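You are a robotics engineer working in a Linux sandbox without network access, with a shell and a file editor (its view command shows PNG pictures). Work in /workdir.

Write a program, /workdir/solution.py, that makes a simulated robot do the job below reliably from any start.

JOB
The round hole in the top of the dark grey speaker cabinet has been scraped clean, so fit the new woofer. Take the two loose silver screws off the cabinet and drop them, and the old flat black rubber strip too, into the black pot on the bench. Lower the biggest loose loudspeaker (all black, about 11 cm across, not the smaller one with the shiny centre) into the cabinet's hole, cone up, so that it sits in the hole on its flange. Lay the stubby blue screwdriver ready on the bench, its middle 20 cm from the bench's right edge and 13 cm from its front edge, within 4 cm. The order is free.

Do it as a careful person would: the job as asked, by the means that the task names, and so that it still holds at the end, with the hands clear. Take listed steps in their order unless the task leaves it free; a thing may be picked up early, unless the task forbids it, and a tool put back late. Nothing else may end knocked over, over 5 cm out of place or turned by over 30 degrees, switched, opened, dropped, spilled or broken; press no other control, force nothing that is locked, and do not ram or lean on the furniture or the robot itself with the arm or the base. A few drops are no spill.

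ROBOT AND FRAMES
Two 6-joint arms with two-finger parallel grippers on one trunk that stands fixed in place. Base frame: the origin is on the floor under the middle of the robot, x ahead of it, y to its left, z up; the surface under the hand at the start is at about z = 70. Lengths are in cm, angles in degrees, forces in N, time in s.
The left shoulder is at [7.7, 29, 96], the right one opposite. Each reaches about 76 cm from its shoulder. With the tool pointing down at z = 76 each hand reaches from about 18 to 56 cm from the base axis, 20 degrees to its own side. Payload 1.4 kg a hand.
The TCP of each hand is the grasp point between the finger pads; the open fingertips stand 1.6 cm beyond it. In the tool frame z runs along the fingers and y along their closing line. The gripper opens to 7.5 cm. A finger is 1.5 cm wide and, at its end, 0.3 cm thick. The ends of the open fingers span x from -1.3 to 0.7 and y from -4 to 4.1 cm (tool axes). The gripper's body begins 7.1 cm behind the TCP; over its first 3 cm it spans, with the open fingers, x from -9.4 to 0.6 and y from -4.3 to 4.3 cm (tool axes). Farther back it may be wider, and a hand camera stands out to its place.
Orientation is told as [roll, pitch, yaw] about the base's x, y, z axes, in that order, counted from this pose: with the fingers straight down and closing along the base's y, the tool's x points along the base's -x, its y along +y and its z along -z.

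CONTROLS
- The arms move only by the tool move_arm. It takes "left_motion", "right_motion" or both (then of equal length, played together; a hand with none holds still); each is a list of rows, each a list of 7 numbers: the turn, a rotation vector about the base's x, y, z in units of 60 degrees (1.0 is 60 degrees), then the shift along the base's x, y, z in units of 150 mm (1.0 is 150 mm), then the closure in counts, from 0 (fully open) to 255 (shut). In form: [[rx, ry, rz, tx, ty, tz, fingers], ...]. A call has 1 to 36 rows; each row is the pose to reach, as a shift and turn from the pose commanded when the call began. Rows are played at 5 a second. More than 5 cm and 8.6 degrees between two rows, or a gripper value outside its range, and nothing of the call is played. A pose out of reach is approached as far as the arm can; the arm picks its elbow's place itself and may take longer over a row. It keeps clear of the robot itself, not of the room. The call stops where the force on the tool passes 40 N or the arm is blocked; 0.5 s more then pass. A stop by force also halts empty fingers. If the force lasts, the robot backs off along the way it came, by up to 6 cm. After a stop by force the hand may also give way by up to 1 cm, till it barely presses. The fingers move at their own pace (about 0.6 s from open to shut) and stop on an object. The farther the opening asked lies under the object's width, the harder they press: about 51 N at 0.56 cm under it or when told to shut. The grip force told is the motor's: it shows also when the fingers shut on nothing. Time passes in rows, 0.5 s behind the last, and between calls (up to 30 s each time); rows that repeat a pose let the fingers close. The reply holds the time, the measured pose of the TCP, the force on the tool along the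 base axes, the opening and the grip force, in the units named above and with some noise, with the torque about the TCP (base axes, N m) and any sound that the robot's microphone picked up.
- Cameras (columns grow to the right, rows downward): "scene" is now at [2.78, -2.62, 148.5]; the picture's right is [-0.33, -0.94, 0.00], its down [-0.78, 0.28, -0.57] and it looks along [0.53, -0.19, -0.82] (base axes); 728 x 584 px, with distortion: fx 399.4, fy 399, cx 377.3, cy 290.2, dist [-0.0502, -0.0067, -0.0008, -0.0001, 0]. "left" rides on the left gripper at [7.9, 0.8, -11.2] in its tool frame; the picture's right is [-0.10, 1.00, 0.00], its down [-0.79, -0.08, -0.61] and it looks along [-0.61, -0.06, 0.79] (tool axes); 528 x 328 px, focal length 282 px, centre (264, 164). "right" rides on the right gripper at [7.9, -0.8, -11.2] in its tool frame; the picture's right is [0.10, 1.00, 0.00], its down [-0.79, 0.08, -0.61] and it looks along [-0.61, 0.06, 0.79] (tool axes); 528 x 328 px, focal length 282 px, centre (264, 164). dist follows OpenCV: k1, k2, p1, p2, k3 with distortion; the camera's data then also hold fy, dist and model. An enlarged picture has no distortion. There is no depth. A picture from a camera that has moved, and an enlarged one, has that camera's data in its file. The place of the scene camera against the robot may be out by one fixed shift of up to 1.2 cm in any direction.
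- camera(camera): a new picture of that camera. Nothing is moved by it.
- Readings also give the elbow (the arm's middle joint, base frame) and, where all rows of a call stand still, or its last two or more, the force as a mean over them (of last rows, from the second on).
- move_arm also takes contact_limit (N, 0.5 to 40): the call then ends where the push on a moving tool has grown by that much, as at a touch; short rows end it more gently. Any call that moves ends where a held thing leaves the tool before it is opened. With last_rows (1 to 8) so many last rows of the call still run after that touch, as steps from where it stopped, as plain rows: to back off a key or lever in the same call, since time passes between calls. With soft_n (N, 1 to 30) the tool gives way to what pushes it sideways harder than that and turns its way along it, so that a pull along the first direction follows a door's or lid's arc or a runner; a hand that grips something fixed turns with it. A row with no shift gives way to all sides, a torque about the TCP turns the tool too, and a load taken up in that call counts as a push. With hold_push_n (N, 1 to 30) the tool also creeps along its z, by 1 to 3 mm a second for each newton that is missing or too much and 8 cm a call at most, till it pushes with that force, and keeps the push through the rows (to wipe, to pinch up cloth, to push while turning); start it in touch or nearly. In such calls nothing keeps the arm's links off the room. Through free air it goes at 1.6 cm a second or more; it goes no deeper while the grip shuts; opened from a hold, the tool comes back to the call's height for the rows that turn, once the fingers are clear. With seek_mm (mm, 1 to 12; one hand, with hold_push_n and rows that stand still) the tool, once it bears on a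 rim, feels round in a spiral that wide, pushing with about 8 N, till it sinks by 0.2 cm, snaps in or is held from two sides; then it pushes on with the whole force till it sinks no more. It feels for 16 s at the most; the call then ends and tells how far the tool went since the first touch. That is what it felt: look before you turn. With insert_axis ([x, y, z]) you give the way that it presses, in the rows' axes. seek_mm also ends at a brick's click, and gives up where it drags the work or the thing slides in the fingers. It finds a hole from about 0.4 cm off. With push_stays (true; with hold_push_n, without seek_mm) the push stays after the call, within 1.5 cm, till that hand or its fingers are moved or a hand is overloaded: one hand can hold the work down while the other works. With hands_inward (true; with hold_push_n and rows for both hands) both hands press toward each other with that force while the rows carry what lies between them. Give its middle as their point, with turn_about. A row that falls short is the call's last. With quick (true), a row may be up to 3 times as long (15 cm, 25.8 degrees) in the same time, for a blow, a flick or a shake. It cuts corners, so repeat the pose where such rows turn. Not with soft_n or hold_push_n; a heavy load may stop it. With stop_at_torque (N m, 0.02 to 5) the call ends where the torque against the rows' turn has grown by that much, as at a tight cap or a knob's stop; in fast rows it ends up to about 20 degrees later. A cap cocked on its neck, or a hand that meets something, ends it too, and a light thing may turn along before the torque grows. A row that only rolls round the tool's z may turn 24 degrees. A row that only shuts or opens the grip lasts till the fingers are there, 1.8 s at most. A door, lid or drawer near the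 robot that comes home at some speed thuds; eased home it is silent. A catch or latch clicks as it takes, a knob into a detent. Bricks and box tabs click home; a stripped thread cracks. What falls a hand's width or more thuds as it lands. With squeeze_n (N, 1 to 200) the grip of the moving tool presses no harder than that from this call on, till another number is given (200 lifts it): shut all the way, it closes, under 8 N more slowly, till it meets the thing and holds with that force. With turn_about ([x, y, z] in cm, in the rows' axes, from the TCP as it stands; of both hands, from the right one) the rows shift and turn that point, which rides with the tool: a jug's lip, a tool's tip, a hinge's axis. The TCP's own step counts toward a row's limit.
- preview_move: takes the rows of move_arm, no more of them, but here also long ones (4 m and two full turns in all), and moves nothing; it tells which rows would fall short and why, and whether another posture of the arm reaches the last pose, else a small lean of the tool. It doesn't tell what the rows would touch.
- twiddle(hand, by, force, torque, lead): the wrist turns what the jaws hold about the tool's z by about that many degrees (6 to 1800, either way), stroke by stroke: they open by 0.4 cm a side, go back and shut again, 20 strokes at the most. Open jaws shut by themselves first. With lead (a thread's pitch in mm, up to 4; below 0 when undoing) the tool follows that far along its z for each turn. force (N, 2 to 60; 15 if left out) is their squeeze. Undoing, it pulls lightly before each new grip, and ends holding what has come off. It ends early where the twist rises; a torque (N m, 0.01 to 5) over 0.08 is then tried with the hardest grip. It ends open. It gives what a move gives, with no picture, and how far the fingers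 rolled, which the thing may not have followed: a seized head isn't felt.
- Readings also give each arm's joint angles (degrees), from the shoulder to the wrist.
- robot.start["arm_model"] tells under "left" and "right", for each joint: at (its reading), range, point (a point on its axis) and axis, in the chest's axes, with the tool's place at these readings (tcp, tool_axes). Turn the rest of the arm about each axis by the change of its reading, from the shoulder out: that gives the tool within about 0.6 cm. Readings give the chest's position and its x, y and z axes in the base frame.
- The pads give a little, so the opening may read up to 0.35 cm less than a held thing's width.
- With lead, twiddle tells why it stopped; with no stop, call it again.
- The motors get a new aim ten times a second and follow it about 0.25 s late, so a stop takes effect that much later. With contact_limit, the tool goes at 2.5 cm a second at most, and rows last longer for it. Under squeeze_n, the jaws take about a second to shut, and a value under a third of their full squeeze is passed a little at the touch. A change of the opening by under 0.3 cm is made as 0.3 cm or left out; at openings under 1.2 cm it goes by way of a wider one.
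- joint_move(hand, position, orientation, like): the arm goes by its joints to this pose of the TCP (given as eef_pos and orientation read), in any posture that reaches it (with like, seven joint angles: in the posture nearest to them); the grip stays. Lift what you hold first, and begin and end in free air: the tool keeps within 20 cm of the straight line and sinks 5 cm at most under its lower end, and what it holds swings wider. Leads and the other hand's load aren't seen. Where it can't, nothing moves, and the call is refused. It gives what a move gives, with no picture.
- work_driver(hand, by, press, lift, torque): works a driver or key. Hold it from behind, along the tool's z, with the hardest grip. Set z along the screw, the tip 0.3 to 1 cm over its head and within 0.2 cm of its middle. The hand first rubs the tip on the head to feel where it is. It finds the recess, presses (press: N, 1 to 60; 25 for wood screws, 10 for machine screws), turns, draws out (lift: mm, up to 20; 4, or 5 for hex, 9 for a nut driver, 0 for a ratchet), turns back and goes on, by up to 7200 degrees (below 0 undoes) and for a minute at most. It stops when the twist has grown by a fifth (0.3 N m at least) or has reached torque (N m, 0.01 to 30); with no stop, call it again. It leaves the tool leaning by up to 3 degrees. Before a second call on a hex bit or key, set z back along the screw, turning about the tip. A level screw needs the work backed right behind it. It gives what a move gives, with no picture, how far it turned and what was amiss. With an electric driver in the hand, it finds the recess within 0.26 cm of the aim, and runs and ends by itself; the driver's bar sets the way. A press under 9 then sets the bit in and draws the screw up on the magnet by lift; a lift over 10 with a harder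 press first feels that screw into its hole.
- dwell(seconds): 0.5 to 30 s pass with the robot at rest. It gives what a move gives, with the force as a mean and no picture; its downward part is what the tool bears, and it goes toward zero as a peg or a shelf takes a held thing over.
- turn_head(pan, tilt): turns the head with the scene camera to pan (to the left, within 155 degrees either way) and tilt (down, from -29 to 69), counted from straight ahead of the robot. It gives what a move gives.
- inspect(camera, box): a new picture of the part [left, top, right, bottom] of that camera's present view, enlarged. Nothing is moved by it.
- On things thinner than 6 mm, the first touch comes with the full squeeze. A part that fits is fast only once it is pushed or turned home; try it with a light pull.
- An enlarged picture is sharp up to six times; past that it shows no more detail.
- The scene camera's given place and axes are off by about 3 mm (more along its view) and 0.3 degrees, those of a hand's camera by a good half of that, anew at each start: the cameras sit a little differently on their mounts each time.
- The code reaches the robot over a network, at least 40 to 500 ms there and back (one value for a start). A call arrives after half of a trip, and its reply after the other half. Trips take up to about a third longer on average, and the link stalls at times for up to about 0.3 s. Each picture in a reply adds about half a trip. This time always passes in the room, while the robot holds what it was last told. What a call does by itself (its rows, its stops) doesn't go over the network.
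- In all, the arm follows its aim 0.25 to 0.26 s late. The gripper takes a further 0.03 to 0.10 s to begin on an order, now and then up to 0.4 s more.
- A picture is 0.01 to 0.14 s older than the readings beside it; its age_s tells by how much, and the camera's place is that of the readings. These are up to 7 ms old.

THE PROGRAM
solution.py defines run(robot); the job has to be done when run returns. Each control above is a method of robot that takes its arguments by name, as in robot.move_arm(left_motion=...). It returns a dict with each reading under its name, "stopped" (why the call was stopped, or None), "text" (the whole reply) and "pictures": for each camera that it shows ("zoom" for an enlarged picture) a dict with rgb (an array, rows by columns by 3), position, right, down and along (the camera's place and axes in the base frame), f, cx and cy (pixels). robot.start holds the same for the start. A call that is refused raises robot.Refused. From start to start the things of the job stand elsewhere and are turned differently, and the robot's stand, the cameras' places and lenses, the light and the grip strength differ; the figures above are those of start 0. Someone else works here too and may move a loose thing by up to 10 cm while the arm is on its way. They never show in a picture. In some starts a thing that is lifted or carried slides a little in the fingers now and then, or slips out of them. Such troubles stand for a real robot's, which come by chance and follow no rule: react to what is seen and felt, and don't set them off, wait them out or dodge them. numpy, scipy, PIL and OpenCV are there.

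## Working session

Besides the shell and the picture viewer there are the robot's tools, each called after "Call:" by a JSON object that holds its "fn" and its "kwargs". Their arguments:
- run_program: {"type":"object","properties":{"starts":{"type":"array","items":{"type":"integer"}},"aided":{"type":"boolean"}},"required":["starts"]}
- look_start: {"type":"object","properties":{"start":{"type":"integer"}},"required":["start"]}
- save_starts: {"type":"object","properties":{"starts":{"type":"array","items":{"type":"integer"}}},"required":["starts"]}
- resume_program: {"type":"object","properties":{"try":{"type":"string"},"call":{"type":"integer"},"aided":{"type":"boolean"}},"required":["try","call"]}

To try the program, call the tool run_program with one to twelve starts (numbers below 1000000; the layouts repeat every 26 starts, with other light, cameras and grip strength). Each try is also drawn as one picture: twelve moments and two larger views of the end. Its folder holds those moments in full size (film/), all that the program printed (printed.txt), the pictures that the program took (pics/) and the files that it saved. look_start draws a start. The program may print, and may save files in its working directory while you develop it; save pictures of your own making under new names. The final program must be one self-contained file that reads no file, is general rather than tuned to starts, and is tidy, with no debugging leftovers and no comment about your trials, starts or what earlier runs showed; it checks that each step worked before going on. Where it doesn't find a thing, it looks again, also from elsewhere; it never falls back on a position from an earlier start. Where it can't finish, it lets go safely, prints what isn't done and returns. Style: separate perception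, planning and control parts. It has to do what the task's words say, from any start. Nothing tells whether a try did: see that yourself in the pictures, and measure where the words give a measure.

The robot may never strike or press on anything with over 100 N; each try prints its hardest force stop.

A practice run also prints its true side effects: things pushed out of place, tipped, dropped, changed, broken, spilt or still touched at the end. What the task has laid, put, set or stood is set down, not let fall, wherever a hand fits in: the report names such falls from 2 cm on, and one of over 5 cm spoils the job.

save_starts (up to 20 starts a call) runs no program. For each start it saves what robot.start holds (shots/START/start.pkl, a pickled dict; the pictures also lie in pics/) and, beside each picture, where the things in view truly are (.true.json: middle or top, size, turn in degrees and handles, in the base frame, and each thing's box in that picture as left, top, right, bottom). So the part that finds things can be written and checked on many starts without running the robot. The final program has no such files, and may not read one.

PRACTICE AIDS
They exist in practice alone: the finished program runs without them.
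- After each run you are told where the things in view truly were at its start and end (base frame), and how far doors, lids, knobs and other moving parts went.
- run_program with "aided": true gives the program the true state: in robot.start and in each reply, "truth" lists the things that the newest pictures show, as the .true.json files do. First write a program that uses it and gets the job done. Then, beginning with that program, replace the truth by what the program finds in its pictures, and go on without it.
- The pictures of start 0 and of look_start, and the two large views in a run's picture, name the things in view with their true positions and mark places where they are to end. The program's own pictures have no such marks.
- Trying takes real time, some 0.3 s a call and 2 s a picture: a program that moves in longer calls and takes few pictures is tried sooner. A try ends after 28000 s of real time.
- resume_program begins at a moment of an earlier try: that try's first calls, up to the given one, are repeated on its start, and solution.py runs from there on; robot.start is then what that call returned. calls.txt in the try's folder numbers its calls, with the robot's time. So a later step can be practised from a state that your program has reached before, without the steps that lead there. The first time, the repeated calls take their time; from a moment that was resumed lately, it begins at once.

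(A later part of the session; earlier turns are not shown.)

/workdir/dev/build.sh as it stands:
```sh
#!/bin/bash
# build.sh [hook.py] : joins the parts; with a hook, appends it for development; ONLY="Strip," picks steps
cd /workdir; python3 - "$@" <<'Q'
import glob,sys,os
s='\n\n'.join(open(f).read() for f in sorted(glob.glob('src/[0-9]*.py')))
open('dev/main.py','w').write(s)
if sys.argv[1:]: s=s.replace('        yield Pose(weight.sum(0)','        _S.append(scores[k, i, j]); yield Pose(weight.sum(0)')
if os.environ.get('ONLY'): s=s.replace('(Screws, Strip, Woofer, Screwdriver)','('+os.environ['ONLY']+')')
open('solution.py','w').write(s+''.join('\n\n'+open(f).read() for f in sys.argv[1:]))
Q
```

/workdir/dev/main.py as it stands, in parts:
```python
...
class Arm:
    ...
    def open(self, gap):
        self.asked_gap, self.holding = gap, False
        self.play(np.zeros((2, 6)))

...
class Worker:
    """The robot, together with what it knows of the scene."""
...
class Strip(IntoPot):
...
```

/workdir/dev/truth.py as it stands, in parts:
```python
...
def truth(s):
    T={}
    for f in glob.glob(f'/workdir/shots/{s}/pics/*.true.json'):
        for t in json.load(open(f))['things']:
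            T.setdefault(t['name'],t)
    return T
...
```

View /tmp/pots2.png

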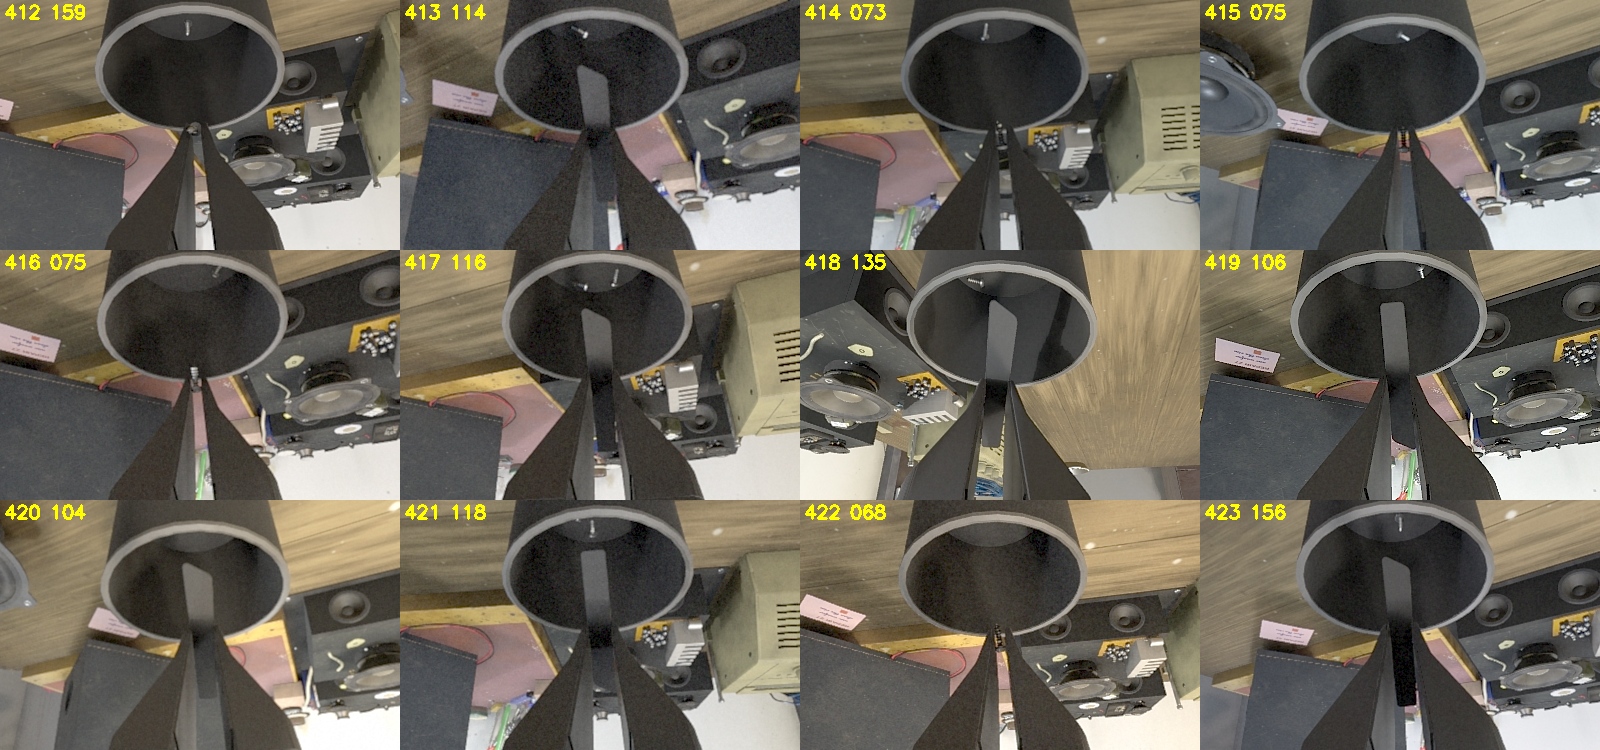

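```bash
cd /workdir && cat dev/mont.py | head -20; cat dev/sl.sh; for s in 414 422; do ls runs/062_start$s/pics | grep -E 'left.png|right.png' | tr '\n' ' '; echo; done; sed -n 60,125p runs/062_start422/calls.txt | cut -c1-110 | grep -v inspect | head -40; bash dev/build.sh dev/hook.py
```

```text
import sys,cv2,numpy as np
# mont.py out cols width gamma files...
out,cols,w,g=sys.argv[1],int(sys.argv[2]),int(sys.argv[3]),float(sys.argv[4])
ims=[]
for f in sys.argv[5:]:
    i=cv2.imread(f); i=cv2.resize(i,(w,int(i.shape[0]*w/i.shape[1])),interpolation=cv2.INTER_AREA if w<i.shape[1] else cv2.INTER_CUBIC)
    i=(255*(i/255.)**g).astype(np.uint8)
    cv2.putText(i,f.replace('runs/','').replace('pics/','')[-34:],(4,14),0,.45,(0,255,255),1); ims.append(i)
while len(ims)%cols: ims.append(np.zeros((2,w,3),np.uint8))
rows=[]
for k in range(0,len(ims),cols):
    r=ims[k:k+cols]; h=max(i.shape[0] for i in r)
    rows.append(np.hstack([np.pad(i,((0,h-i.shape[0]),(0,0),(0,0))) for i in r]))
cv2.imwrite(out,np.vstack(rows))
#!/bin/bash
# sl.sh run pattern nth lines : short log
awk -v p="$2" -v n="${3:-1}" '$0~p{c++} c>=n' /workdir/runs/$1/log.txt | grep -v "fit_ring (scene\|find_ring\|find_on_bench\|confirm\|find_edge\|\] camera\|\] inspect\|turn_head\|plan_over\|plan look\|bench_yaw" | sed 's/  */ /g; s/\[ /[/g; s/ \]/]/g; s/hold_push_n insert_axis/T/; s/Worker.//' | cut -c1-${5:-130} | head -${4:-30}
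000_left.png 000_right.png 016_left.png 019_left.png 033_left.png 035_left.png 054_left.png 071_left.png 073_left.png 094_left.png 117_left.png 138_left.png 164_left.png 221_right.png 248_left.png 259_left.png 261_left.png 
000_left.png 000_right.png 016_left.png 020_left.png 031_left.png 034_left.png 053_left.png 065_left.png 068_left.png 088_left.png 112_left.png 132_left.png 144_left.png 146_left.png 200_right.png 
63 121.9 s camera
68 127.0 s move_arm
69 135.0 s move_arm
70 135.2 s camera
71 136.7 s move_arm
72 139.8 s move_arm
73 141.2 s move_arm
74 142.5 s move_arm
75 143.9 s move_arm
76 147.4 s move_arm
77 148.7 s move_arm
78 152.3 s move_arm
79 153.3 s move_arm
80 154.7 s move_arm
81 157.0 s move_arm
82 165.0 s move_arm
83 165.2 s camera
88 170.2 s move_arm
89 176.9 s move_arm
90 177.2 s camera
91 180.3 s move_arm
92 183.1 s move_arm
93 186.6 s move_arm
94 188.2 s move_arm
95 191.8 s move_arm
96 193.9 s move_arm
97 195.2 s move_arm
98 197.6 s move_arm
99 204.8 s move_arm
100 205.0 s camera
105 209.8 s move_arm
106 216.6 s move_arm
107 216.8 s camera
108 219.8 s move_arm
109 222.5 s move_arm
110 223.8 s move_arm
111 227.4 s move_arm
112 229.1 s move_arm
113 232.7 s move_arm
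114 234.8 s move_arm
```

Call:
{"fn": "run_program", "kwargs": {"starts": [412,414,415,418,422,423], "aided": true}}

```text
start 412: the program ran to its end; ended at 594 s after 215 calls; force stops 1, the hardest at 40 N; side effects: none; picture: runs/063_start412/film.png
truly, at the start (base frame, cm): black rubber strip middle [38.1, 24.4, 70.1], turned -167.0 degrees; new four-inch woofer middle [32.0, -8.0, 72.4], turned -152.0 degrees; round woofer hole top [68.8, -8.7, 82.3], turned -54.0 degrees; stubby screwdriver middle [47.1, -17.6, 71.6], turned 162.0 degrees; repair bench top top [61.5, 34.8, 70.0], turned -90.0 degrees; iron socket switch middle [27.2, -10.0, 61.1], turned to -12.0 degrees (shut -12.0, open 12.0); low black pot middle [53.3, 22.3, 74.3], turned -138.0 degrees; pink repair ticket middle [59.0, -3.8, 70.1], its own corners [[60.1, -0.2, 70.0], [55.3, -3.8, 70.0], [57.9, -7.4, 70.0], [62.7, -3.9, 70.0]], 100% lying open
truly, at the end (base frame, cm): black rubber strip middle [53.9, 22.0, 70.5], turned 167.0 degrees; new four-inch woofer middle [68.4, -8.8, 84.8], turned -178.0 degrees; stubby screwdriver middle [38.6, -7.3, 71.6], turned 159.0 degrees; repair bench top top [61.5, 34.8, 70.0], turned -90.0 degrees
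truly, parts that move: iron socket switch turns from -12 (shut) to 12 (open) degrees: -12 at the start, -12 to -12 on the way, -12 at the end; radio tone knob turns from 0 (shut) to 270 (open) degrees: 0 at the start, 0 to 0 on the way, 0 at the end; radio tuning knob turns from 0 (shut) to 270 (open) degrees: 0 at the start, 0 to 0 on the way, 0 at the end; radio volume knob turns from 0 (shut) to 270 (open) degrees: 0 at the start, 0 to 0 on the way, 0 at the end; right bench drawer slides from 0 (shut) to 280 (open) mm: 0 at the start, 0 to 0 on the way, 0 at the end; lighter key slides from 0 (shut) to 4 (open) mm: -0 at the start, -0 to -0 on the way, -0 at the end
screw: the fingers shut to 0.0 cm
strip: the left arm was stopped: stopped in row 2 (left hand): the force on the tool passed its limit at 40 N (the readings are from after the stop); the commanded pose is now the measured one
woofer: it slipped out of the fingers

start 414: the program ran to its end; ended at 353 s after 155 calls; force stops 0; side effects: none; picture: runs/063_start414/film.png
truly, at the start (base frame, cm): black rubber strip middle [42.7, 17.8, 70.1], turned 160.0 degrees; new four-inch woofer middle [31.9, 4.8, 72.4], turned -168.0 degrees; stubby screwdriver middle [47.2, -14.9, 71.6], turned -82.0 degrees; repair bench top top [61.5, 39.8, 70.0], turned -90.0 degrees; low black pot middle [51.8, 29.0, 74.3], turned 171.0 degrees; iron socket switch middle [27.2, -5.0, 61.1], turned to -12.0 degrees (shut -12.0, open 12.0); right bench drawer middle [42.5, 23.0, 59.7], slid to 0.0 (shut 0.0, open 28.0); pink repair ticket middle [59.0, 1.2, 70.1], its own corners [[60.1, 4.8, 70.0], [55.3, 1.2, 70.0], [57.9, -2.4, 70.0], [62.7, 1.1, 70.0]], 100% lying open
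truly, at the end (base frame, cm): black rubber strip middle [52.3, 28.4, 70.7], turned -173.0 degrees; old screw middle [55.7, 27.9, 71.1], turned 35.0 degrees; new four-inch woofer middle [68.4, -3.8, 84.8], turned -104.0 degrees; stubby screwdriver middle [40.0, -2.8, 71.6], turned -78.0 degrees; repair bench top top [61.5, 39.8, 70.0], turned -90.0 degrees
truly, parts that move: iron socket switch turns from -12 (shut) to 12 (open) degrees: -12 at the start, -12 to -12 on the way, -12 at the end; right bench drawer slides from 0 (shut) to 280 (open) mm: 0 at the start, 0 to 0 on the way, 0 at the end; radio volume knob turns from 0 (shut) to 270 (open) degrees: 0 at the start, 0 to 0 on the way, 0 at the end; radio tuning knob turns from 0 (shut) to 270 (open) degrees: 0 at the start, 0 to 0 on the way, 0 at the end; radio tone knob turns from 0 (shut) to 270 (open) degrees: 0 at the start, 0 to 0 on the way, 0 at the end; radio mode slider slides from 0 (shut) to 12 (open) mm: 0 at the start, 0 to 0 on the way, 0 at the end

start 415: the program ran to its end; ended at 570 s after 216 calls; force stops 0; side effects: none; picture: runs/063_start415/film.png
truly, at the start (base frame, cm): black rubber strip middle [28.6, 25.4, 70.1], turned -72.0 degrees; black pot top [43.3, 19.1, 70.4], turned 43.0 degrees; new four-inch woofer middle [41.7, 2.7, 72.4], turned 71.0 degrees; round woofer hole top [63.8, -3.7, 82.3], turned -54.0 degrees; stubby screwdriver middle [43.5, -15.1, 71.6], turned -73.0 degrees; repair bench top top [56.5, 39.8, 70.0], turned -90.0 degrees; low black pot middle [43.3, 19.1, 74.3], turned 43.0 degrees; iron socket switch middle [22.2, -5.0, 61.1], turned to -12.0 degrees (shut -12.0, open 12.0); right bench drawer middle [37.5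, 23.0, 59.7], slid to 0.0 (shut 0.0, open 28.0); terminal tag middle [61.4, 26.8, 75.1], turned -40.0 degrees; pink repair ticket middle [54.0, 1.2, 70.1], its own corners [[55.1, 4.8, 70.0], [50.3, 1.2, 70.0], [52.9, -2.4, 70.0], [57.7, 1.1, 70.0]], 100% lying open; amplifier board middle [60.6, 34.7, 76.6], turned -90.0 degrees
truly, at the end (base frame, cm): black rubber strip middle [43.8, 19.3, 70.7], turned -26.0 degrees; black pot top [43.3, 19.1, 70.4], turned 43.0 degrees; new four-inch woofer middle [63.4, -3.5, 84.8], turned 56.0 degrees; stubby screwdriver middle [34.4, -2.1, 71.6], turned -50.0 degrees; repair bench top top [56.5, 39.8, 70.0], turned -90.0 degrees
truly, parts that move: iron socket switch turns from -12 (shut) to 12 (open) degrees: -12 at the start, -12 to -12 on the way, -12 at the end; right bench drawer slides from 0 (shut) to 280 (open) mm: 0 at the start, 0 to 0 on the way, 0 at the end; radio volume knob turns from 0 (shut) to 270 (open) degrees: 0 at the start, 0 to 0 on the way, 0 at the end; radio tuning knob turns from 0 (shut) to 270 (open) degrees: 0 at the start, 0 to 0 on the way, 0 at the end; iron heat dial turns from 0 (shut) to 240 (open) degrees: 140 at the start, 140 to 140 on the way, 140 at the end; radio tone knob turns from 0 (shut) to 270 (open) degrees: 0 at the start, 0 to 0 on the way, 0 at the end

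start 418: the program ran to its end; ended at 570 s after 227 calls; force stops 0; side effects: none; picture: runs/063_start418/film.png
truly, at the start (base frame, cm): black rubber strip middle [31.9, -1.7, 70.1], turned 88.0 degrees; black pot top [52.3, -16.0, 70.4], turned 13.0 degrees; new four-inch woofer middle [27.7, -22.8, 72.4], turned 159.0 degrees; round woofer hole top [42.5, -47.7, 82.3], turned -99.0 degrees; stubby screwdriver middle [19.1, -38.5, 71.6], turned -93.0 degrees; repair bench top top [68.1, -11.8, 70.0], turned -135.0 degrees; subwoofer cabinet middle [44.8, -48.1, 80.8], turned -99.0 degrees; pink repair ticket middle [39.0, -37.3, 70.1], its own corners [[42.4, -35.6, 70.0], [36.4, -34.6, 70.0], [35.7, -39.1, 70.0], [41.6, -40.0, 70.0]], 100% lying open; red speaker wire middle [54.0, -39.2, 72.3]; black speaker wire middle [54.3, -38.9, 72.4]; low black pot middle [52.3, -16.0, 74.3], turned 13.0 degrees; black flat screwdriver middle [39.4, -64.3, 72.9], turned -128.0 degrees; terminal tag middle [62.3, -24.5, 75.1], turned -85.0 degrees; short cream wire middle [64.3, -28.9, 75.1], turned -135.0 degrees
truly, at the end (base frame, cm): black rubber strip middle [52.8, -16.0, 71.0], turned 15.0 degrees; new four-inch woofer middle [41.9, -47.5, 84.9], turned -137.0 degrees; stubby screwdriver middle [22.5, -27.2, 71.6], turned -93.0 degrees; repair bench top top [68.1, -11.8, 70.0], turned -135.0 degrees; subwoofer cabinet middle [44.8, -48.1, 80.8], turned -99.0 degrees; black flat screwdriver middle [39.4, -64.3, 72.9], turned -128.0 degrees; pink repair ticket middle [39.0, -37.3, 70.1], its own corners [[42.4, -35.6, 70.0], [36.4, -34.6, 70.0], [35.7, -39.1, 70.0], [41.6, -40.0, 70.0]], 100% lying open
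truly, parts that move: radio volume knob turns from 0 (shut) to 270 (open) degrees: 0 at the start, 0 to 0 on the way, 0 at the end; right bench drawer slides from 0 (shut) to 280 (open) mm: 0 at the start, 0 to 0 on the way, 0 at the end; radio tuning knob turns from 0 (shut) to 270 (open) degrees: 0 at the start, 0 to 0 on the way, 0 at the end; iron heat dial turns from 0 (shut) to 240 (open) degrees: 140 at the start, 140 to 140 on the way, 140 at the end; iron socket switch turns from -12 (shut) to 12 (open) degrees: -12 at the start, -12 to -12 on the way, -12 at the end
woofer: the fingers shut to 0.0 cm
woofer: the fingers shut to 0.0 cm

start 422: the program ran to its end; ended at 454 s after 184 calls; force stops 1, the hardest at 40 N; side effects: none; picture: runs/063_start422/film.png
truly, at the start (base frame, cm): black rubber strip middle [28.2, 12.8, 70.1], turned -51.0 degrees; black pot top [47.7, 26.8, 70.4], turned 158.0 degrees; new four-inch woofer middle [38.5, 9.6, 72.4], turned 93.0 degrees; stubby screwdriver middle [48.9, -8.8, 71.6], turned -50.0 degrees; repair bench top top [61.5, 44.8, 70.0], turned -90.0 degrees; low black pot middle [47.7, 26.8, 74.3], turned 158.0 degrees; iron socket switch middle [27.2, 0.0, 61.1], turned to -12.0 degrees (shut -12.0, open 12.0); right bench drawer middle [42.5, 28.0, 59.7], slid to 0.0 (shut 0.0, open 28.0); terminal tag middle [66.4, 31.8, 75.1], turned -40.0 degrees; pink repair ticket middle [59.0, 6.2, 70.1], its own corners [[60.1, 9.8, 70.0], [55.3, 6.2, 70.0], [57.9, 2.6, 70.0], [62.8, 6.1, 70.0]], 100% lying open; amplifier board middle [65.6, 39.7, 76.6], turned -90.0 degrees
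truly, at the end (base frame, cm): black rubber strip middle [47.8, 28.4, 70.7], turned -19.0 degrees; new four-inch woofer middle [68.7, 1.7, 84.8], turned 95.0 degrees; stubby screwdriver middle [40.0, 2.3, 71.6], turned -38.0 degrees; repair bench top top [61.5, 44.8, 70.0], turned -90.0 degrees
truly, parts that move: iron socket switch turns from -12 (shut) to 12 (open) degrees: -12 at the start, -12 to -12 on the way, -12 at the end; right bench drawer slides from 0 (shut) to 280 (open) mm: 0 at the start, 0 to 0 on the way, 0 at the end; radio volume knob turns from 0 (shut) to 270 (open) degrees: 0 at the start, 0 to 0 on the way, 0 at the end; radio tuning knob turns from 0 (shut) to 270 (open) degrees: 0 at the start, 0 to 0 on the way, 0 at the end; radio tone knob turns from 0 (shut) to 270 (open) degrees: 0 at the start, 0 to 0 on the way, 0 at the end
strip: the left arm was stopped: stopped in row 1 (left hand): the force on the tool passed its limit at 40 N (the readings are from after the stop); the commanded pose is now the measured one
strip: the fingers shut to 0.0 cm

start 423: the program ran to its end; ended at 795 s after 375 calls; force stops 0; side effects: none; picture: runs/063_start423/film.png
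truly, at the start (base frame, cm): black rubber strip middle [22.7, 11.7, 70.1], turned -10.0 degrees; black pot top [37.7, 17.5, 70.4], turned 36.0 degrees; new four-inch woofer middle [28.0, -6.1, 72.4], turned -91.0 degrees; round woofer hole top [58.8, -8.7, 82.3], turned -54.0 degrees; stubby screwdriver middle [38.5, -18.1, 71.6], turned -27.0 degrees; repair bench top top [51.5, 34.8, 70.0], turned -90.0 degrees; low black pot middle [37.7, 17.5, 74.3], turned 36.0 degrees; pink repair ticket middle [49.0, -3.8, 70.1], its own corners [[50.1, -0.2, 70.0], [45.3, -3.8, 70.0], [47.9, -7.4, 70.0], [52.7, -3.9, 70.0]], 100% lying open; subwoofer cabinet middle [60.7, -7.3, 80.8], turned -54.0 degrees; terminal tag middle [56.4, 21.8, 75.1], turned -40.0 degrees; amplifier board middle [55.6, 29.7, 76.6], turned -90.0 degrees; three-inch woofer middle [59.9, 24.4, 76.7], turned -78.0 degrees
truly, at the end (base frame, cm): black rubber strip middle [37.4, 16.2, 70.5], turned -18.0 degrees; black pot top [37.7, 17.5, 70.4], turned 36.0 degrees; old screw middle [39.2, 17.2, 70.6], turned -105.0 degrees; new four-inch woofer middle [58.5, -8.4, 84.8], turned -33.0 degrees; stubby screwdriver middle [29.0, -7.4, 71.6], turned 67.0 degrees; repair bench top top [51.5, 34.8, 70.0], turned -90.0 degrees
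truly, parts that move: radio volume knob turns from 0 (shut) to 270 (open) degrees: 0 at the start, 0 to 0 on the way, 0 at the end; radio tuning knob turns from 0 (shut) to 270 (open) degrees: 0 at the start, 0 to 0 on the way, 0 at the end; right bench drawer slides from 0 (shut) to 280 (open) mm: 0 at the start, 0 to 0 on the way, 0 at the end; radio tone knob turns from 0 (shut) to 270 (open) degrees: 0 at the start, 0 to 0 on the way, 0 at the end; radio mode slider slides from 0 (shut) to 12 (open) mm: 0 at the start, 0 to 0 on the way, 0 at the end
strip: the left arm was stopped: stopped in row 1 (left hand): the held thing left the tool; the commanded pose is now the measured one
strip: the fingers shut to 0.0 cm
strip: the fingers shut to 0.0 cm
strip: the left arm was stopped: stopped in row 2 (left hand): the held thing left the tool; the commanded pose is now the measured one
strip: it slipped out of the fingers
```

```bash
cd /workdir && echo 412; bash dev/sl.sh 063_start412 Strip.take 1 32; echo 422; bash dev/sl.sh 063_start422 Strip.take 1 48
```

```text
412
## Strip.take
 plan reach it (7.84 (left <[-0.55 0. 1.5] y180 t160.0>))
 [98] l 2r [0. 0. 0.] -> [15.13 51.85 104.77] az69/23 F [1.8, 2.2, 1.1] gap 7.47 
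 [99] l 23r [18.6 -27.62 -26.14] -> [33.75 24.23 78.82] az16/19 F [-1.3, 0.6, 2.3] gap 7.47 
 [101] l 2r [0. 0. 0.] -> [33.86 24.18 78.83] az15/19 F [-0.1, 0.0, 2.0] gap 3.77 
 [102] l 9r [2.57 0.4 -5.48] -> [35.85 24.53 73.24] az19/19 F [-2.0, -0.2, 2.0] gap 3.77 
 [103] l 3r [0.51 -0.14 0.53] -> [36.3 24.49 73.34] az19/20 F [1.3, 0.2, -2.5] gap 3.77 
 [104] l 3r [-0.15 0. 0.19] -> [36.48 24.4 73.57] az18/20 F [4.4, -0.5, -4.1] gap 3.77 
 [105] l 14r [0. 0. 0.] -> [36.73 24.37 71.23] az18/21 F [-2.1, 0.4, 10.1] gap 3.77 T
 [106] l 2r [0. 0. 0.] -> [36.59 24.74 71.18] az20/21 F [-2.2, 0.1, 8.6] gap 1.81 
 [107] l 14r [0. 0. 0.] -> [36.59 24.74 71.18] az20/21 F [-2.9, 0.1, 8.7] gap 1.81 T
 [108] l 5r [0. 0. 0.] -> [36.72 24.77 71.21] az20/21 F [0.1, -0.3, -0.2] gap 0.0 stopped in row 2 (left hand): the force on the t
 !! Strip.take the left arm was stopped: stopped in row 2 (left hand): the force on the tool passed its limit at 40 N (the reading
## Step.let_go
 [109] l 2r [0. 0. 0.] -> [36.73 24.72 71.21] az20/21 F [0.4, 0.2, -0.2] gap 1.0 
 [110] l 8r [0.38 -0.08 5.17] -> [36.79 24.78 75.93] az20/21 F [0.5, -0.2, -2.5] gap 1.0 
## Strip.done
 [111] l 25r [-21.82 27.28 28.14] -> [15.27 52.01 104.08] az68/22 F [-0.9, -1.0, -3.8] gap 1.0 
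 TRUE black rubber strip [44.3, 25.9, 70.1] -167.0 0
 fit_woofer (scene <[32.24 -6.82 74.8] y0 t0.0> 0.30) -> <[32.41 -6.78 74.61] y-18 t0.1>
## Strip.take
 plan reach it (9.51 (left <[-0.8 0. 1.39] y180 t150.0>))
 [117] l 2r [0. 0. 0.] -> [15.27 52. 104.22] az68/22 F [1.1, 0.1, -1.1] gap 7.51 
 [118] l 24r [23.22 -26.65 -26.58] -> [38.68 25.2 78.27] az14/30 F [-0.3, 0.6, 0.8] gap 7.51 
 [120] l 2r [0. 0. 0.] -> [38.6 25.24 78.18] az14/30 F [-2.7, 0.9, 0.6] gap 3.89 
 [121] l 9r [3.7 0.45 -4.41] -> [41.85 25.56 73.57] az18/30 F [-2.3, 0.5, 2.3] gap 3.89 
 [122] l 14r [0. 0. 0.] -> [41.98 25.62 70.97] az18/30 F [-6.5, 0.0, 9.7] gap 3.89 T
 [123] l 2r [0. 0. 0.] -> [42.16 25.65 70.97] az19/30 F [-4.1, 0.5, 8.8] gap 1.81 
 [124] l 14r [0. 0. 0.] -> [42.16 25.66 70.97] az19/30 F [-4.4, -0.8, 9.7] gap 1.81 T
 [125] l 5r [0. 0. 0.] -> [42.24 25.63 70.94] az19/31 F [-6.7, 0.5, 9.3] gap 1.07 squeeze_n
 [126] l 9r [0.29 -0.05 6.72] -> [42.32 25.62 76.54] az18/31 F [1.0, -0.7, -2.2] gap 1.07 
## IntoPot.put
422
## Strip.take
 plan reach it (11.28 (left <[0.69 -0.4 1.39] y-30 t150.0>))
 [72] l 2r [0. 0. 0.] -> [15.28 51.94 104.7] az68/23 F [1.2, 0.5, -0.9] gap 7.5 
 [73] l 36r [11.24 -33.68 -26.8] -> [26.7 18.26 78.16] az-81/29 F [-0.5, 0.8, -0.5] gap 7.5 
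 [75] l 2r [0. 0. 0.] -> [26.67 18.25 78.14] az-82/30 F [0.6, -0.6, 2.3] gap 3.8 
 [76] l 12r [2.43 -7.61 -4.68] -> [28.61 10.77 73.52] az-85/30 F [-0.6, 1.6, 1.4] gap 3.8 
 [77] l 3r [0.26 -0.02 0.06] -> [28.95 10.65 73.57] az-84/30 F [-3.4, 2.2, 0.5] gap 3.8 
 [78] l 14r [0. 0. 0.] -> [28.89 10.66 72.45] az-85/30 F [-1.9, 2.3, 10.2] gap 3.77 T
 [79] l 2r [0. 0. 0.] -> [29.37 10.43 72.48] az-83/30 F [-2.0, 1.1, 6.2] gap 1.77 
 [80] l 14r [0. 0. 0.] -> [29.36 10.4 72.41] az-83/31 F [-2.8, 1.5, 9.9] gap 1.77 T
 [81] l 5r [0. 0. 0.] -> [29.48 10.31 72.64] az-83/31 F [1.2, -0.5, 1.6] gap 1.27 stopped in row 1 (left hand): the force on the t
 !! Strip.take the left arm was stopped: stopped in row 1 (left hand): the force on the tool passed its limit at 40 N (the reading
## Step.let_go
 [82] l 2r [0. 0. 0.] -> [29.63 10.29 72.67] az-83/31 F [-0.1, -0.7, 0.8] gap 2.27 
 [83] l 8r [0.33 -0.21 5.62] -> [29.41 10.41 77.61] az-83/31 F [1.1, 0.2, -3.0] gap 2.27 
## Strip.done
 [84] l 36r [-14.53 41.59 26.5] -> [15.43 51.9 104.23] az70/22 F [0.0, -0.2, -2.4] gap 2.27 
 TRUE black rubber strip [28.6, 13.0, 70.1] -52.0 0
 fit_woofer (scene <[38.08 9.24 74.8] y0 t0.0> 0.30) -> <[38.01 9.33 74.96] y-42 t0.1>
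## Strip.take
 plan reach it (10.94 (left <[2. -0. 1.6] y-0 t180.0>))
 [90] l 2r [0. 0. 0.] -> [15.31 51.83 104.36] az70/22 F [0.6, 0.5, -0.8] gap 7.5 
 [91] l 30r [11.96 -38.35 -24.74] -> [27.42 13.35 80.26] az-142/0 F [0.0, 0.6, 2.2] gap 7.5 
 [93] l 2r [0. 0. 0.] -> [27.29 13.42 80.01] az128/0 F [-0.7, 1.6, 0.6] gap 3.7 
 [94] l 9r [0.54 -1.75 -6.13] -> [27.71 11.9 73.95] az170/0 F [-1.4, 1.8, 0.9] gap 3.7 
 [95] l 14r [0. 0. 0.] -> [27.84 11.77 72.63] az-55/0 F [-1.4, 2.2, 8.1] gap 3.7 T
 [96] l 2r [0. 0. 0.] -> [27.89 11.77 72.28] az8/0 F [-1.0, 0.7, 4.9] gap 1.75 
 [97] l 14r [0. 0. 0.] -> [27.9 11.81 72.23] az8/0 F [-2.0, 1.7, 9.0] gap 1.75 T
 [98] l 5r [0. 0. 0.] -> [27.91 11.73 71.83] az-10/0 F [-1.1, 1.7, 5.1] gap 0.0 squeeze_n
 !! Strip.take the fingers shut to 0.0 cm
## Step.let_go
 [99] l 2r [0. 0. 0.] -> [27.8 11.72 71.83] az79/0 F [-1.3, 0.5, 5.9] gap 1.0 
 [100] l 8r [0.35 -0.32 5.7] -> [27.79 11.72 76.42] az-56/0 F [0.7, 0.1, -2.2] gap 1.0 
## Strip.done
 [101] l 32r [-12.98 40.36 27.58] -> [15.22 51.73 103.9] az69/22 F [1.2, 0.0, -2.2] gap 1.0 
 TRUE new four-inch woofer [38.8, 9.7, 72.4] 91.0 0
 fit_woofer (scene <[38.37 9.35 74.8] y0 t0.0> 0.30) -> <[38.33 9.43 74.89] y46 t0.1>
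## Strip.take
 plan reach it (11.50 (left <[2.28 -0. 1.58] y-0 t170.0>))
 [107] l 2r [0. 0. 0.] -> [15.2 51.78 104.04] az69/22 F [0.9, -1.1, -0.8] gap 7.5 
 [108] l 30r [10.93 -36.9 -24.63] -> [26.35 14.95 79.98] az-51/10 F [0.7, 0.2, 2.0] gap 7.5 
 [110] l 2r [0. 0. 0.] -> [26.26 14.98 79.86] az-50/10 F [-0.3, 0.9, 1.2] gap 3.7 
 [111] l 10r [1.86 -3.05 -6.08] -> [27.84 12.14 73.89] az-56/10 F [-1.8, 1.8, 1.1] gap 3.7 
 [112] l 3r [0.19 -0.09 -0.08] -> [28.2 11.85 73.75] az-55/10 F [-1.2, 1.7, 1.8] gap 3.7 
 [113] l 14r [0. 0. 0.] -> [28.27 11.77 71.98] az-55/10 F [-2.6, 1.5, 8.7] gap 3.7 T
 [114] l 2r [0. 0. 0.] -> [28.45 11.81 71.82] az-54/10 F [-0.5, 1.3, 6.4] gap 1.8 
 [115] l 14r [0. 0. 0.] -> [28.47 11.85 71.77] az-53/10 F [-1.7, 1.1, 10.4] gap 1.8 T
 [116] l 5r [0. 0. 0.] -> [28.56 11.87 71.74] az-50/10 F [-0.7, 1.4, 9.3] gap 1.2 squeeze_n
```

```bash
cd /workdir && echo 423; bash dev/sl.sh 063_start423 Strip.take 1 110 120 | grep -v "let_go\|3[0-9]r \["
```

```text
423
## Strip.take
 plan reach it (15.50 (left <[-2.47 0.27 1.5] y-30 t160.0>))
 [84] r 22r [7.6 -29.63 9.36] -> [34.65 -34.47 97.26] az-46/8 F [0.6, -0.5, 0.4] gap 7.5 
 [85] r 22r [-19.69 -17.34 6.9] -> [14.82 -52.07 104.39] az-69/23 F [1.3, -1.2, 1.2] gap 7.5 
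 [86] l 2r [0. 0. 0.] -> [15.2 51.6 104.65] az68/23 F [-0.4, -0.7, -1.1] gap 7.5 
 [89] l 2r [0. 0. 0.] -> [24.14 10.36 80.28] az140/19 F [0.9, 1.1, 0.5] gap 3.8 
 [90] l 10r [1.07 -0.2 -6.67] -> [24.98 10.1 73.69] az138/20 F [-2.2, 2.7, 1.7] gap 3.8 
 [91] l 14r [0. 0. 0.] -> [24.94 10.16 71.64] az138/21 F [-1.1, 1.1, 7.5] gap 3.8 T
 [92] l 2r [0. 0. 0.] -> [24.83 9.95 71.65] az140/21 F [-1.6, 0.1, 6.6] gap 1.81 
 [93] l 14r [0. 0. 0.] -> [24.83 9.93 71.63] az140/21 F [-0.4, -0.4, 8.3] gap 1.81 T
 [94] l 5r [0. 0. 0.] -> [24.75 10.19 72.14] az139/22 F [-0.1, -0.6, 1.4] gap 0.0 stopped in row 1 (left hand): the held
 !! Strip.take the left arm was stopped: stopped in row 1 (left hand): the held thing left the tool; the commanded pose 
 [95] l 2r [0. 0. 0.] -> [24.9 10.1 72.01] az139/22 F [0.2, -1.3, -0.5] gap 1.0 
 [96] l 8r [0.15 -0.15 5.58] -> [24.8 10.21 76.93] az139/22 F [0.4, 0.3, -1.8] gap 1.0 
## Strip.done
 [97] l 22r [20.61 14. 31.24] -> [45.98 23.79 108.52] az-29/44 F [3.2, -0.6, 2.2] gap 1.0 
 [98] l 22r [-30.57 27.9 -4.41] -> [15.41 52.07 104.32] az68/23 F [1.2, 0.7, 2.0] gap 1.0 
 TRUE black rubber strip [22.5, 11.6, 70.1] -21.0 0
 fit_woofer (scene <[28.15 -6.45 74.8] y0 t0.0> 0.30) -> <[28.22 -6.43 74.77] y-46 t0.0>
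 [112] r 2r [0. 0. 0.] -> [14.78 -52.03 104.34] az-69/23 F [0.7, 0.2, 0.3] gap 7.5 
 [113] r 22r [20.21 17.34 -7.1] -> [34.76 -34.64 97.25] az-50/8 F [-1.5, -0.3, -0.8] gap 7.5 
 [114] r 22r [-8.03 29.64 -9.32] -> [26.85 -5.2 88.1] az-75/16 F [-1.7, -2.7, 1.7] gap 7.5 
## Strip.take
 plan reach it (12.69 (right <[-2.8 0. 1.39] y180 t150.0>))
 [117] r 2r [0. 0. 0.] -> [26.85 -5.19 88.11] az-75/16 F [-1.9, -4.7, 0.4] gap 7.5 
 [118] r 18r [1.06 14.93 -9.79] -> [27.98 9.92 78.41] az159/29 F [-3.3, -4.1, 1.0] gap 7.5 
 [120] r 2r [0. 0. 0.] -> [28. 9.95 78.42] az159/29 F [-3.7, -4.3, 0.8] gap 3.8 
 [121] r 9r [-3.93 1.11 -5.02] -> [24.6 11.22 73.73] az159/30 F [1.0, -0.4, 1.2] gap 3.8 
 [122] r 14r [0. 0. 0.] -> [24.46 11.12 72.16] az160/30 F [-1.6, -4.6, 7.8] gap 3.78 T
 [123] r 2r [0. 0. 0.] -> [24.6 11.43 72.17] az159/30 F [-1.0, -4.2, 7.6] gap 1.81 
 [124] r 14r [0. 0. 0.] -> [24.6 11.44 72.16] az159/30 F [-3.6, -5.4, 8.3] gap 1.8 T
 [125] r 5r [0. 0. 0.] -> [24.6 11.54 72.18] az158/30 F [-0.5, -4.3, 8.6] gap 0.0 squeeze_n
 !! Strip.take the fingers shut to 0.0 cm
 [126] r 2r [0. 0. 0.] -> [24.65 11.42 72.3] az159/30 F [-0.7, -3.5, 0.5] gap 1.0 
 [127] r 8r [0.29 0.5 6.07] -> [24.39 11.14 75.22] az160/30 F [1.5, 1.9, -1.8] gap 1.0 
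 [128] r 4r [0.29 0.15 1.46] -> [24.54 11.28 76.67] az159/30 F [0.0, -0.4, -1.5] gap 1.0 
## Strip.done
 [129] r 28r [15.47 -36.2 23.62] -> [40.32 -24.31 101.] az61/26 F [4.8, 0.5, 2.2] gap 1.0 
 [130] r 28r [-25.36 -27.18 3.54] -> [15. -51.86 104.75] az-73/21 F [0.7, -0.1, 0.0] gap 1.0 
 TRUE black rubber strip [22.7, 1.8, 70.1] 5.0 0
 fit_woofer (scene <[28.14 -6.47 74.8] y0 t0.0> 0.30) -> <[28.21 -6.43 74.8] y-46 t0.1>
 [143] r 2r [0. 0. 0.] -> [14.92 -51.84 104.69] az-73/21 F [1.5, -1.7, 1.9] gap 7.5 
 [144] r 22r [19.96 17.48 -7.37] -> [34.48 -34.17 97.37] az-60/8 F [-3.5, -0.6, -0.5] gap 7.5 
 [145] r 22r [-8.27 29.61 -9.49] -> [26.35 -4.78 88.] az-76/16 F [-2.1, -6.9, -0.8] gap 7.5 
## Strip.take
 plan reach it (12.04 (left <[0.69 0.4 1.39] y-150 t150.0>))
 [148] r 22r [8.09 -29.64 9.38] -> [34.73 -34.27 97.03] az-57/8 F [2.4, -0.4, -0.1] gap 7.5 
 [149] r 22r [-19.7 -17.56 6.89] -> [14.88 -52.04 104.18] az-69/22 F [0.6, -1.3, 1.0] gap 7.5 
 [150] l 2r [0. 0. 0.] -> [15.19 52. 104.2] az69/23 F [1.3, 1.2, 1.9] gap 7.49 
 [153] l 2r [0. 0. 0.] -> [25.17 4.27 79.25] az-142/30 F [0.1, -0.1, 0.4] gap 3.69 
 [154] l 10r [-2.05 -3.07 -5.61] -> [23.12 1.36 73.78] az-145/30 F [-0.5, 1.6, 1.7] gap 3.69 
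 [155] l 14r [0. 0. 0.] -> [23.12 1.22 71.85] az-145/31 F [-0.9, 3.8, 8.4] gap 3.67 T
 [156] l 2r [0. 0. 0.] -> [23.3 1.01 71.8] az-144/31 F [1.1, 2.2, 6.3] gap 1.81 
 [157] l 14r [0. 0. 0.] -> [23.31 0.99 71.77] az-144/31 F [-1.0, 4.8, 9.2] gap 1.81 T
 [158] l 5r [0. 0. 0.] -> [23.41 0.73 72.] az-143/32 F [1.0, 3.0, 9.1] gap 0.0 squeeze_n
 !! Strip.take the fingers shut to 0.0 cm
 [159] l 2r [0. 0. 0.] -> [23.42 0.59 71.97] az-142/32 F [1.4, 2.2, 7.0] gap 1.0 
 [160] l 8r [0.04 -0.03 5.62] -> [23.02 1.1 75.65] az-144/31 F [2.5, -0.2, -1.9] gap 1.0 
 [161] l 4r [0.28 -0.36 0.92] -> [23.02 1.07 76.3] az-145/31 F [0.7, 1.5, -3.4] gap 1.0 
## Strip.done
 [162] l 25r [16.02 25.21 35.66] -> [39.47 25.73 111.99] az-18/35 F [1.4, -0.9, -1.7] gap 1.0 
 [163] l 25r [-24.09 26.01 -8.55] -> [15.41 51.91 104.24] az66/21 F [0.3, -0.6, 1.1] gap 1.0 
 TRUE black rubber strip [22.6, 1.7, 70.1] 13.0 0
 fit_woofer (scene <[28.15 -6.45 74.8] y0 t0.0> 0.30) -> <[28.22 -6.42 74.78] y-46 t0.0>
 [176] r 2r [0. 0. 0.] -> [14.84 -51.98 104.16] az-70/22 F [0.7, -0.5, 0.0] gap 7.5 
 [177] r 22r [20. 17.39 -7.1] -> [34.64 -34.49 97.03] az-53/7 F [-5.6, -0.2, -2.3] gap 7.5 
 [178] r 22r [-8.08 29.63 -9.35] -> [26.71 -4.99 87.82] az-79/16 F [-1.4, -4.3, -1.3] gap 7.5 
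## Strip.take
 plan reach it (12.00 (left <[0.69 0.4 1.39] y-150 t150.0>))
 [181] r 22r [7.78 -29.63 9.42] -> [34.73 -34.45 96.86] az-57/7 F [1.1, -0.2, -1.4] gap 7.5 
 [182] r 22r [-19.71 -17.39 6.93] -> [14.92 -52.04 104.04] az-69/22 F [0.4, 0.0, -0.8] gap 7.5 
 [183] l 2r [0. 0. 0.] -> [15.28 51.96 104.06] az66/21 F [1.5, -0.6, -0.1] gap 7.5 
 [186] l 2r [0. 0. 0.] -> [24.96 4.67 79.54] az-133/30 F [-1.6, 0.6, 1.6] gap 3.8 
 [187] l 10r [-1.91 -3.43 -5.86] -> [22.96 1.28 73.69] az-137/30 F [-1.0, 2.0, 2.5] gap 3.8 
 [188] l 14r [0. 0. 0.] -> [22.95 1.19 71.87] az-137/31 F [-1.9, 4.7, 8.7] gap 3.77 T
 [189] l 2r [0. 0. 0.] -> [23.06 1. 71.85] az-136/31 F [-1.7, 3.1, 6.9] gap 1.84 
 [190] l 14r [0. 0. 0.] -> [23.07 0.99 71.83] az-136/32 F [-0.7, 4.3, 8.7] gap 1.83 T
 [191] l 5r [0. 0. 0.] -> [23. 0.67 72.25] az-136/34 F [-0.1, -0.1, 0.4] gap 0.0 stopped in row 2 (left hand): the held 
 !! Strip.take the left arm was stopped: stopped in row 2 (left hand): the held thing left the tool; the commanded pose 
 [192] l 2r [0. 0. 0.] -> [23.09 0.7 72.17] az-136/33 F [0.9, 0.6, -0.5] gap 1.0 
 [193] l 8r [0.12 -0.09 5.59] -> [23.29 0.61 77.26] az-135/33 F [3.1, -1.3, -2.9] gap 1.0 
## Strip.done
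 [194] l 24r [15.44 25.5 35.22] -> [38.85 25.95 112.6] az-18/38 F [0.6, -0.6, 0.2] gap 1.0 
 [195] l 24r [-23.69 26.46 -8.56] -> [15.16 52.46 104.61] az67/23 F [1.3, 0.7, 1.8] gap 1.0 
 TRUE black rubber strip [22.5, 1.4, 70.1] 18.0 0
 fit_woofer (scene <[28.13 -6.47 74.8] y0 t0.0> 0.30) -> <[28.23 -6.42 74.76] y-46 t0.0>
 [208] r 2r [0. 0. 0.] -> [14.87 -52.02 104.02] az-69/22 F [-1.2, 0.0, 0.3] gap 7.5 
 [209] r 22r [19.98 17.43 -7.03] -> [34.56 -34.57 96.99] az-54/7 F [-2.6, -0.2, -2.0] gap 7.5 
 [210] r 22r [-8.13 29.52 -9.18] -> [26.58 -5.26 87.92] az-77/16 F [-3.3, -5.2, -0.4] gap 7.5 
#### FINISHED strip False 413.8 goal [28.94 -7.34 70.] yaw -0.7651923894882202
## Woofer.done
 [213] r 22r [7.64 -29.36 9.44] -> [34.47 -34.42 97.05] az-52/7 F [4.0, 1.2, 1.5] gap 7.5 
 [214] r 22r [-19.54 -17.4 7.] -> [14.86 -52.09 104.3] az-69/22 F [1.4, -1.8, 1.1] gap 7.5 
 fit_woofer (scene <[28.15 -6.46 74.8] y0 t0.0> 0.30) -> <[28.23 -6.43 74.74] y-46 t0.0>
## Woofer.take
 plan reach it (11.00 (left <[-0.48 6.09 0.28] y-160 t125.0> 20 -90 [0. 0. 1.]))
 [222] l 2r [0. 0. 0.] -> [15.04 52.49 104.39] az67/22 F [1.1, 1.3, 2.9] gap 7.5 
 fit_woofer (left <[28.23 -6.43 74.8] y-46 t0.0> 3.00) -> <[27.69 -6.68 74.89] y-47 t2.3>
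 [225] l 2r [0. 0. 0.] -> [30.11 3.25 83.11] az-117/51 F [1.2, 0.2, 0.3] gap 2.69 
 [226] l 8r [2.25 -2.92 -5.93] -> [32.58 0.26 76.97] az-116/55 F [-3.6, 1.7, 2.1] gap 2.69 
 [227] l 9r [-1.54 -2.33 -1.88] -> [31.55 -2.04 75.28] az-116/55 F [-1.0, 2.3, 2.0] gap 2.69 
 [228] l 10r [-0.7 -2.21 3.5] -> [30.7 -3.8 77.48] az-115/55 F [3.4, -0.6, -5.4] gap 2.69 
```

```bash
cd /workdir && cat > dev/strips.py <<'Q'
import glob,re,collections,numpy as np
R=[]
for f in sorted(glob.glob('/workdir/runs/0[4-9]*/log.txt')):
    L=open(f).read(); n=0
    for m in re.finditer(r'## Worker.Strip.take\n   plan reach it \(\S+ \((\w+) <\[(.*?)\] y(\S+) t(\S+)>\)\)\n(.*?)## Worker.Strip.done',L,re.S):
        p=np.array(m[2].split(),float); y=float(m[3]); lean=180-float(m[4]); body=m[5]
        g=re.findall(r'az(\S+)/(\S+) F \[(.*?)\] gap (\S+).*squeeze_n',body)
        if not g: continue
        e=re.findall(r'!! Worker\.(\S+) (.*)',body); T=re.findall(r'-> \[(.*?)\].*hold_push',body)
        dz=float(T[1].split()[2])-float(T[0].split()[2]) if len(T)>1 else 0
        R.append(dict(run=f.split('/')[-2],n=n,hand=m[1],skew=abs((y+90)%180-90),lean=round(lean),ok=not e,err=e[0] if e else '',gap=float(g[0][3]),dz=dz,along=round(p[0]/2)*2)); n+=1
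print(len(R),np.mean([r['ok'] for r in R]))
for k in ('n','hand','skew','lean','along'):
    D=collections.defaultdict(list)
    for r in R: D[r[k]].append(r['ok'])
    print(k,{a:f'{sum(v)}/{len(v)}' for a,v in sorted(D.items())})
print('dz ok',np.percentile([r['dz'] for r in R if r['ok']],[5,25,50,75,95]).round(2),'gap',np.percentile([r['gap'] for r in R if r['ok']],[0,5,25,50,75,95]))
for r in R:
    if not r['ok']: print(r['run'],r['n'],r['skew'],r['lean'],r['gap'],round(r['dz'],2),r['err'][0],r['err'][1][-150:][:80] if 'stopped' not in r['err'][1] else r['err'][1][55:85])
Q
python3 dev/strips.py; python3 -c "
import sys; sys.path.insert(0,'dev')
from truth import truth
print(truth(0)['black rubber strip'])"
```

```text
111 0.7207207207207207
n {0: '59/80', 1: '15/21', 2: '4/6', 3: '1/2', 4: '0/1', 5: '1/1'}
hand {'left': '70/99', 'right': '10/12'}
skew {0.0: '80/99', 30.0: '0/12'}
lean {0: '9/13', 10: '47/59', 20: '16/22', 30: '8/17'}
along {-2: '2/7', 0: '73/96', 2: '5/8'}
dz ok [-0.21 -0.08 -0.06 -0.03  0.  ] gap [1.06  1.099 1.14  1.16  1.18  1.22 ]
040_start139 0 0.0 10 0.08 -0.07 Strip.take it slipped out of the fingers
040_start142 0 0.0 10 0.0 -0.04 Strip.take the fingers shut to 0.0 cm
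040_start142 1 30.0 30 0.0 -0.03 Strip.take the fingers shut to 0.0 cm
040_start144 0 0.0 10 0.0 -0.07 Strip.take the fingers shut to 0.0 cm
042_start149 0 0.0 10 0.0 -0.36 Strip.take the fingers shut to 0.0 cm
042_start149 1 0.0 0 0.0 -1.7 Strip.take the fingers shut to 0.0 cm
042_start149 2 30.0 10 0.0 -0.09 Strip.take the fingers shut to 0.0 cm
046_start170 0 0.0 10 0.01 -0.09 Strip.take the fingers shut to 0.01 cm
046_start175 0 0.0 10 0.02 -0.26 Strip.take the fingers shut to 0.02 cm
046_start184 0 0.0 10 0.06 -0.11 Strip.take it slipped out of the fingers
049_start188 0 0.0 0 0.0 -0.2 Strip.take the fingers shut to 0.0 cm
049_start189 0 30.0 30 0.0 -0.04 Strip.take the fingers shut to 0.0 cm
049_start189 1 30.0 20 0.0 -0.07 Strip.take  the held thing left the tool;
052_start318 0 30.0 30 1.43 -0.07 Strip.take  the force on the tool passed 
052_start318 1 0.0 10 0.0 -0.48 Strip.take the fingers shut to 0.0 cm
052_start319 0 30.0 20 0.0 0.01 Strip.take  the held thing left the tool;
057_start318 0 30.0 30 0.0 -0.07 Strip.take the fingers shut to 0.0 cm
057_start327 0 0.0 0 0.0 -0.08 Strip.take the fingers shut to 0.0 cm
057_start334 0 0.0 10 0.0 -0.03 Strip.take the fingers shut to 0.0 cm
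058_start329 0 0.0 20 0.03 -0.05 Strip.take the fingers shut to 0.03 cm
058_start337 0 0.0 10 0.0 -0.04 Strip.take the fingers shut to 0.0 cm
058_start343 0 0.0 10 0.0 -0.02 Strip.take the fingers shut to 0.0 cm
058_start345 0 30.0 20 1.29 -0.05 Strip.take it slipped out of the fingers
063_start412 0 0.0 20 0.0 -0.05 Strip.take  the force on the tool passed 
063_start422 0 30.0 30 1.27 -0.04 Strip.take  the force on the tool passed 
063_start422 1 0.0 0 0.0 -0.4 Strip.take the fingers shut to 0.0 cm
063_start423 0 30.0 20 0.0 -0.01 Strip.take  the held thing left the tool;
063_start423 1 0.0 30 0.0 0.0 Strip.take the fingers shut to 0.0 cm
063_start423 2 30.0 30 0.0 -0.08 Strip.take the fingers shut to 0.0 cm
063_start423 3 30.0 30 0.0 -0.04 Strip.take  the held thing left the tool;
063_start423 4 0.0 30 1.19 -0.1 Strip.take it slipped out of the fingers
{'name': 'black rubber strip', 'centre': [35.0, 5.2, 70.1], 'size': [7.9, 1.4, 0.3], 'yaw': -161.0, 'tilt': 0, 'foot_top_z': [70.0, 70.3], 'box': [276, 382, 301, 412]}
```

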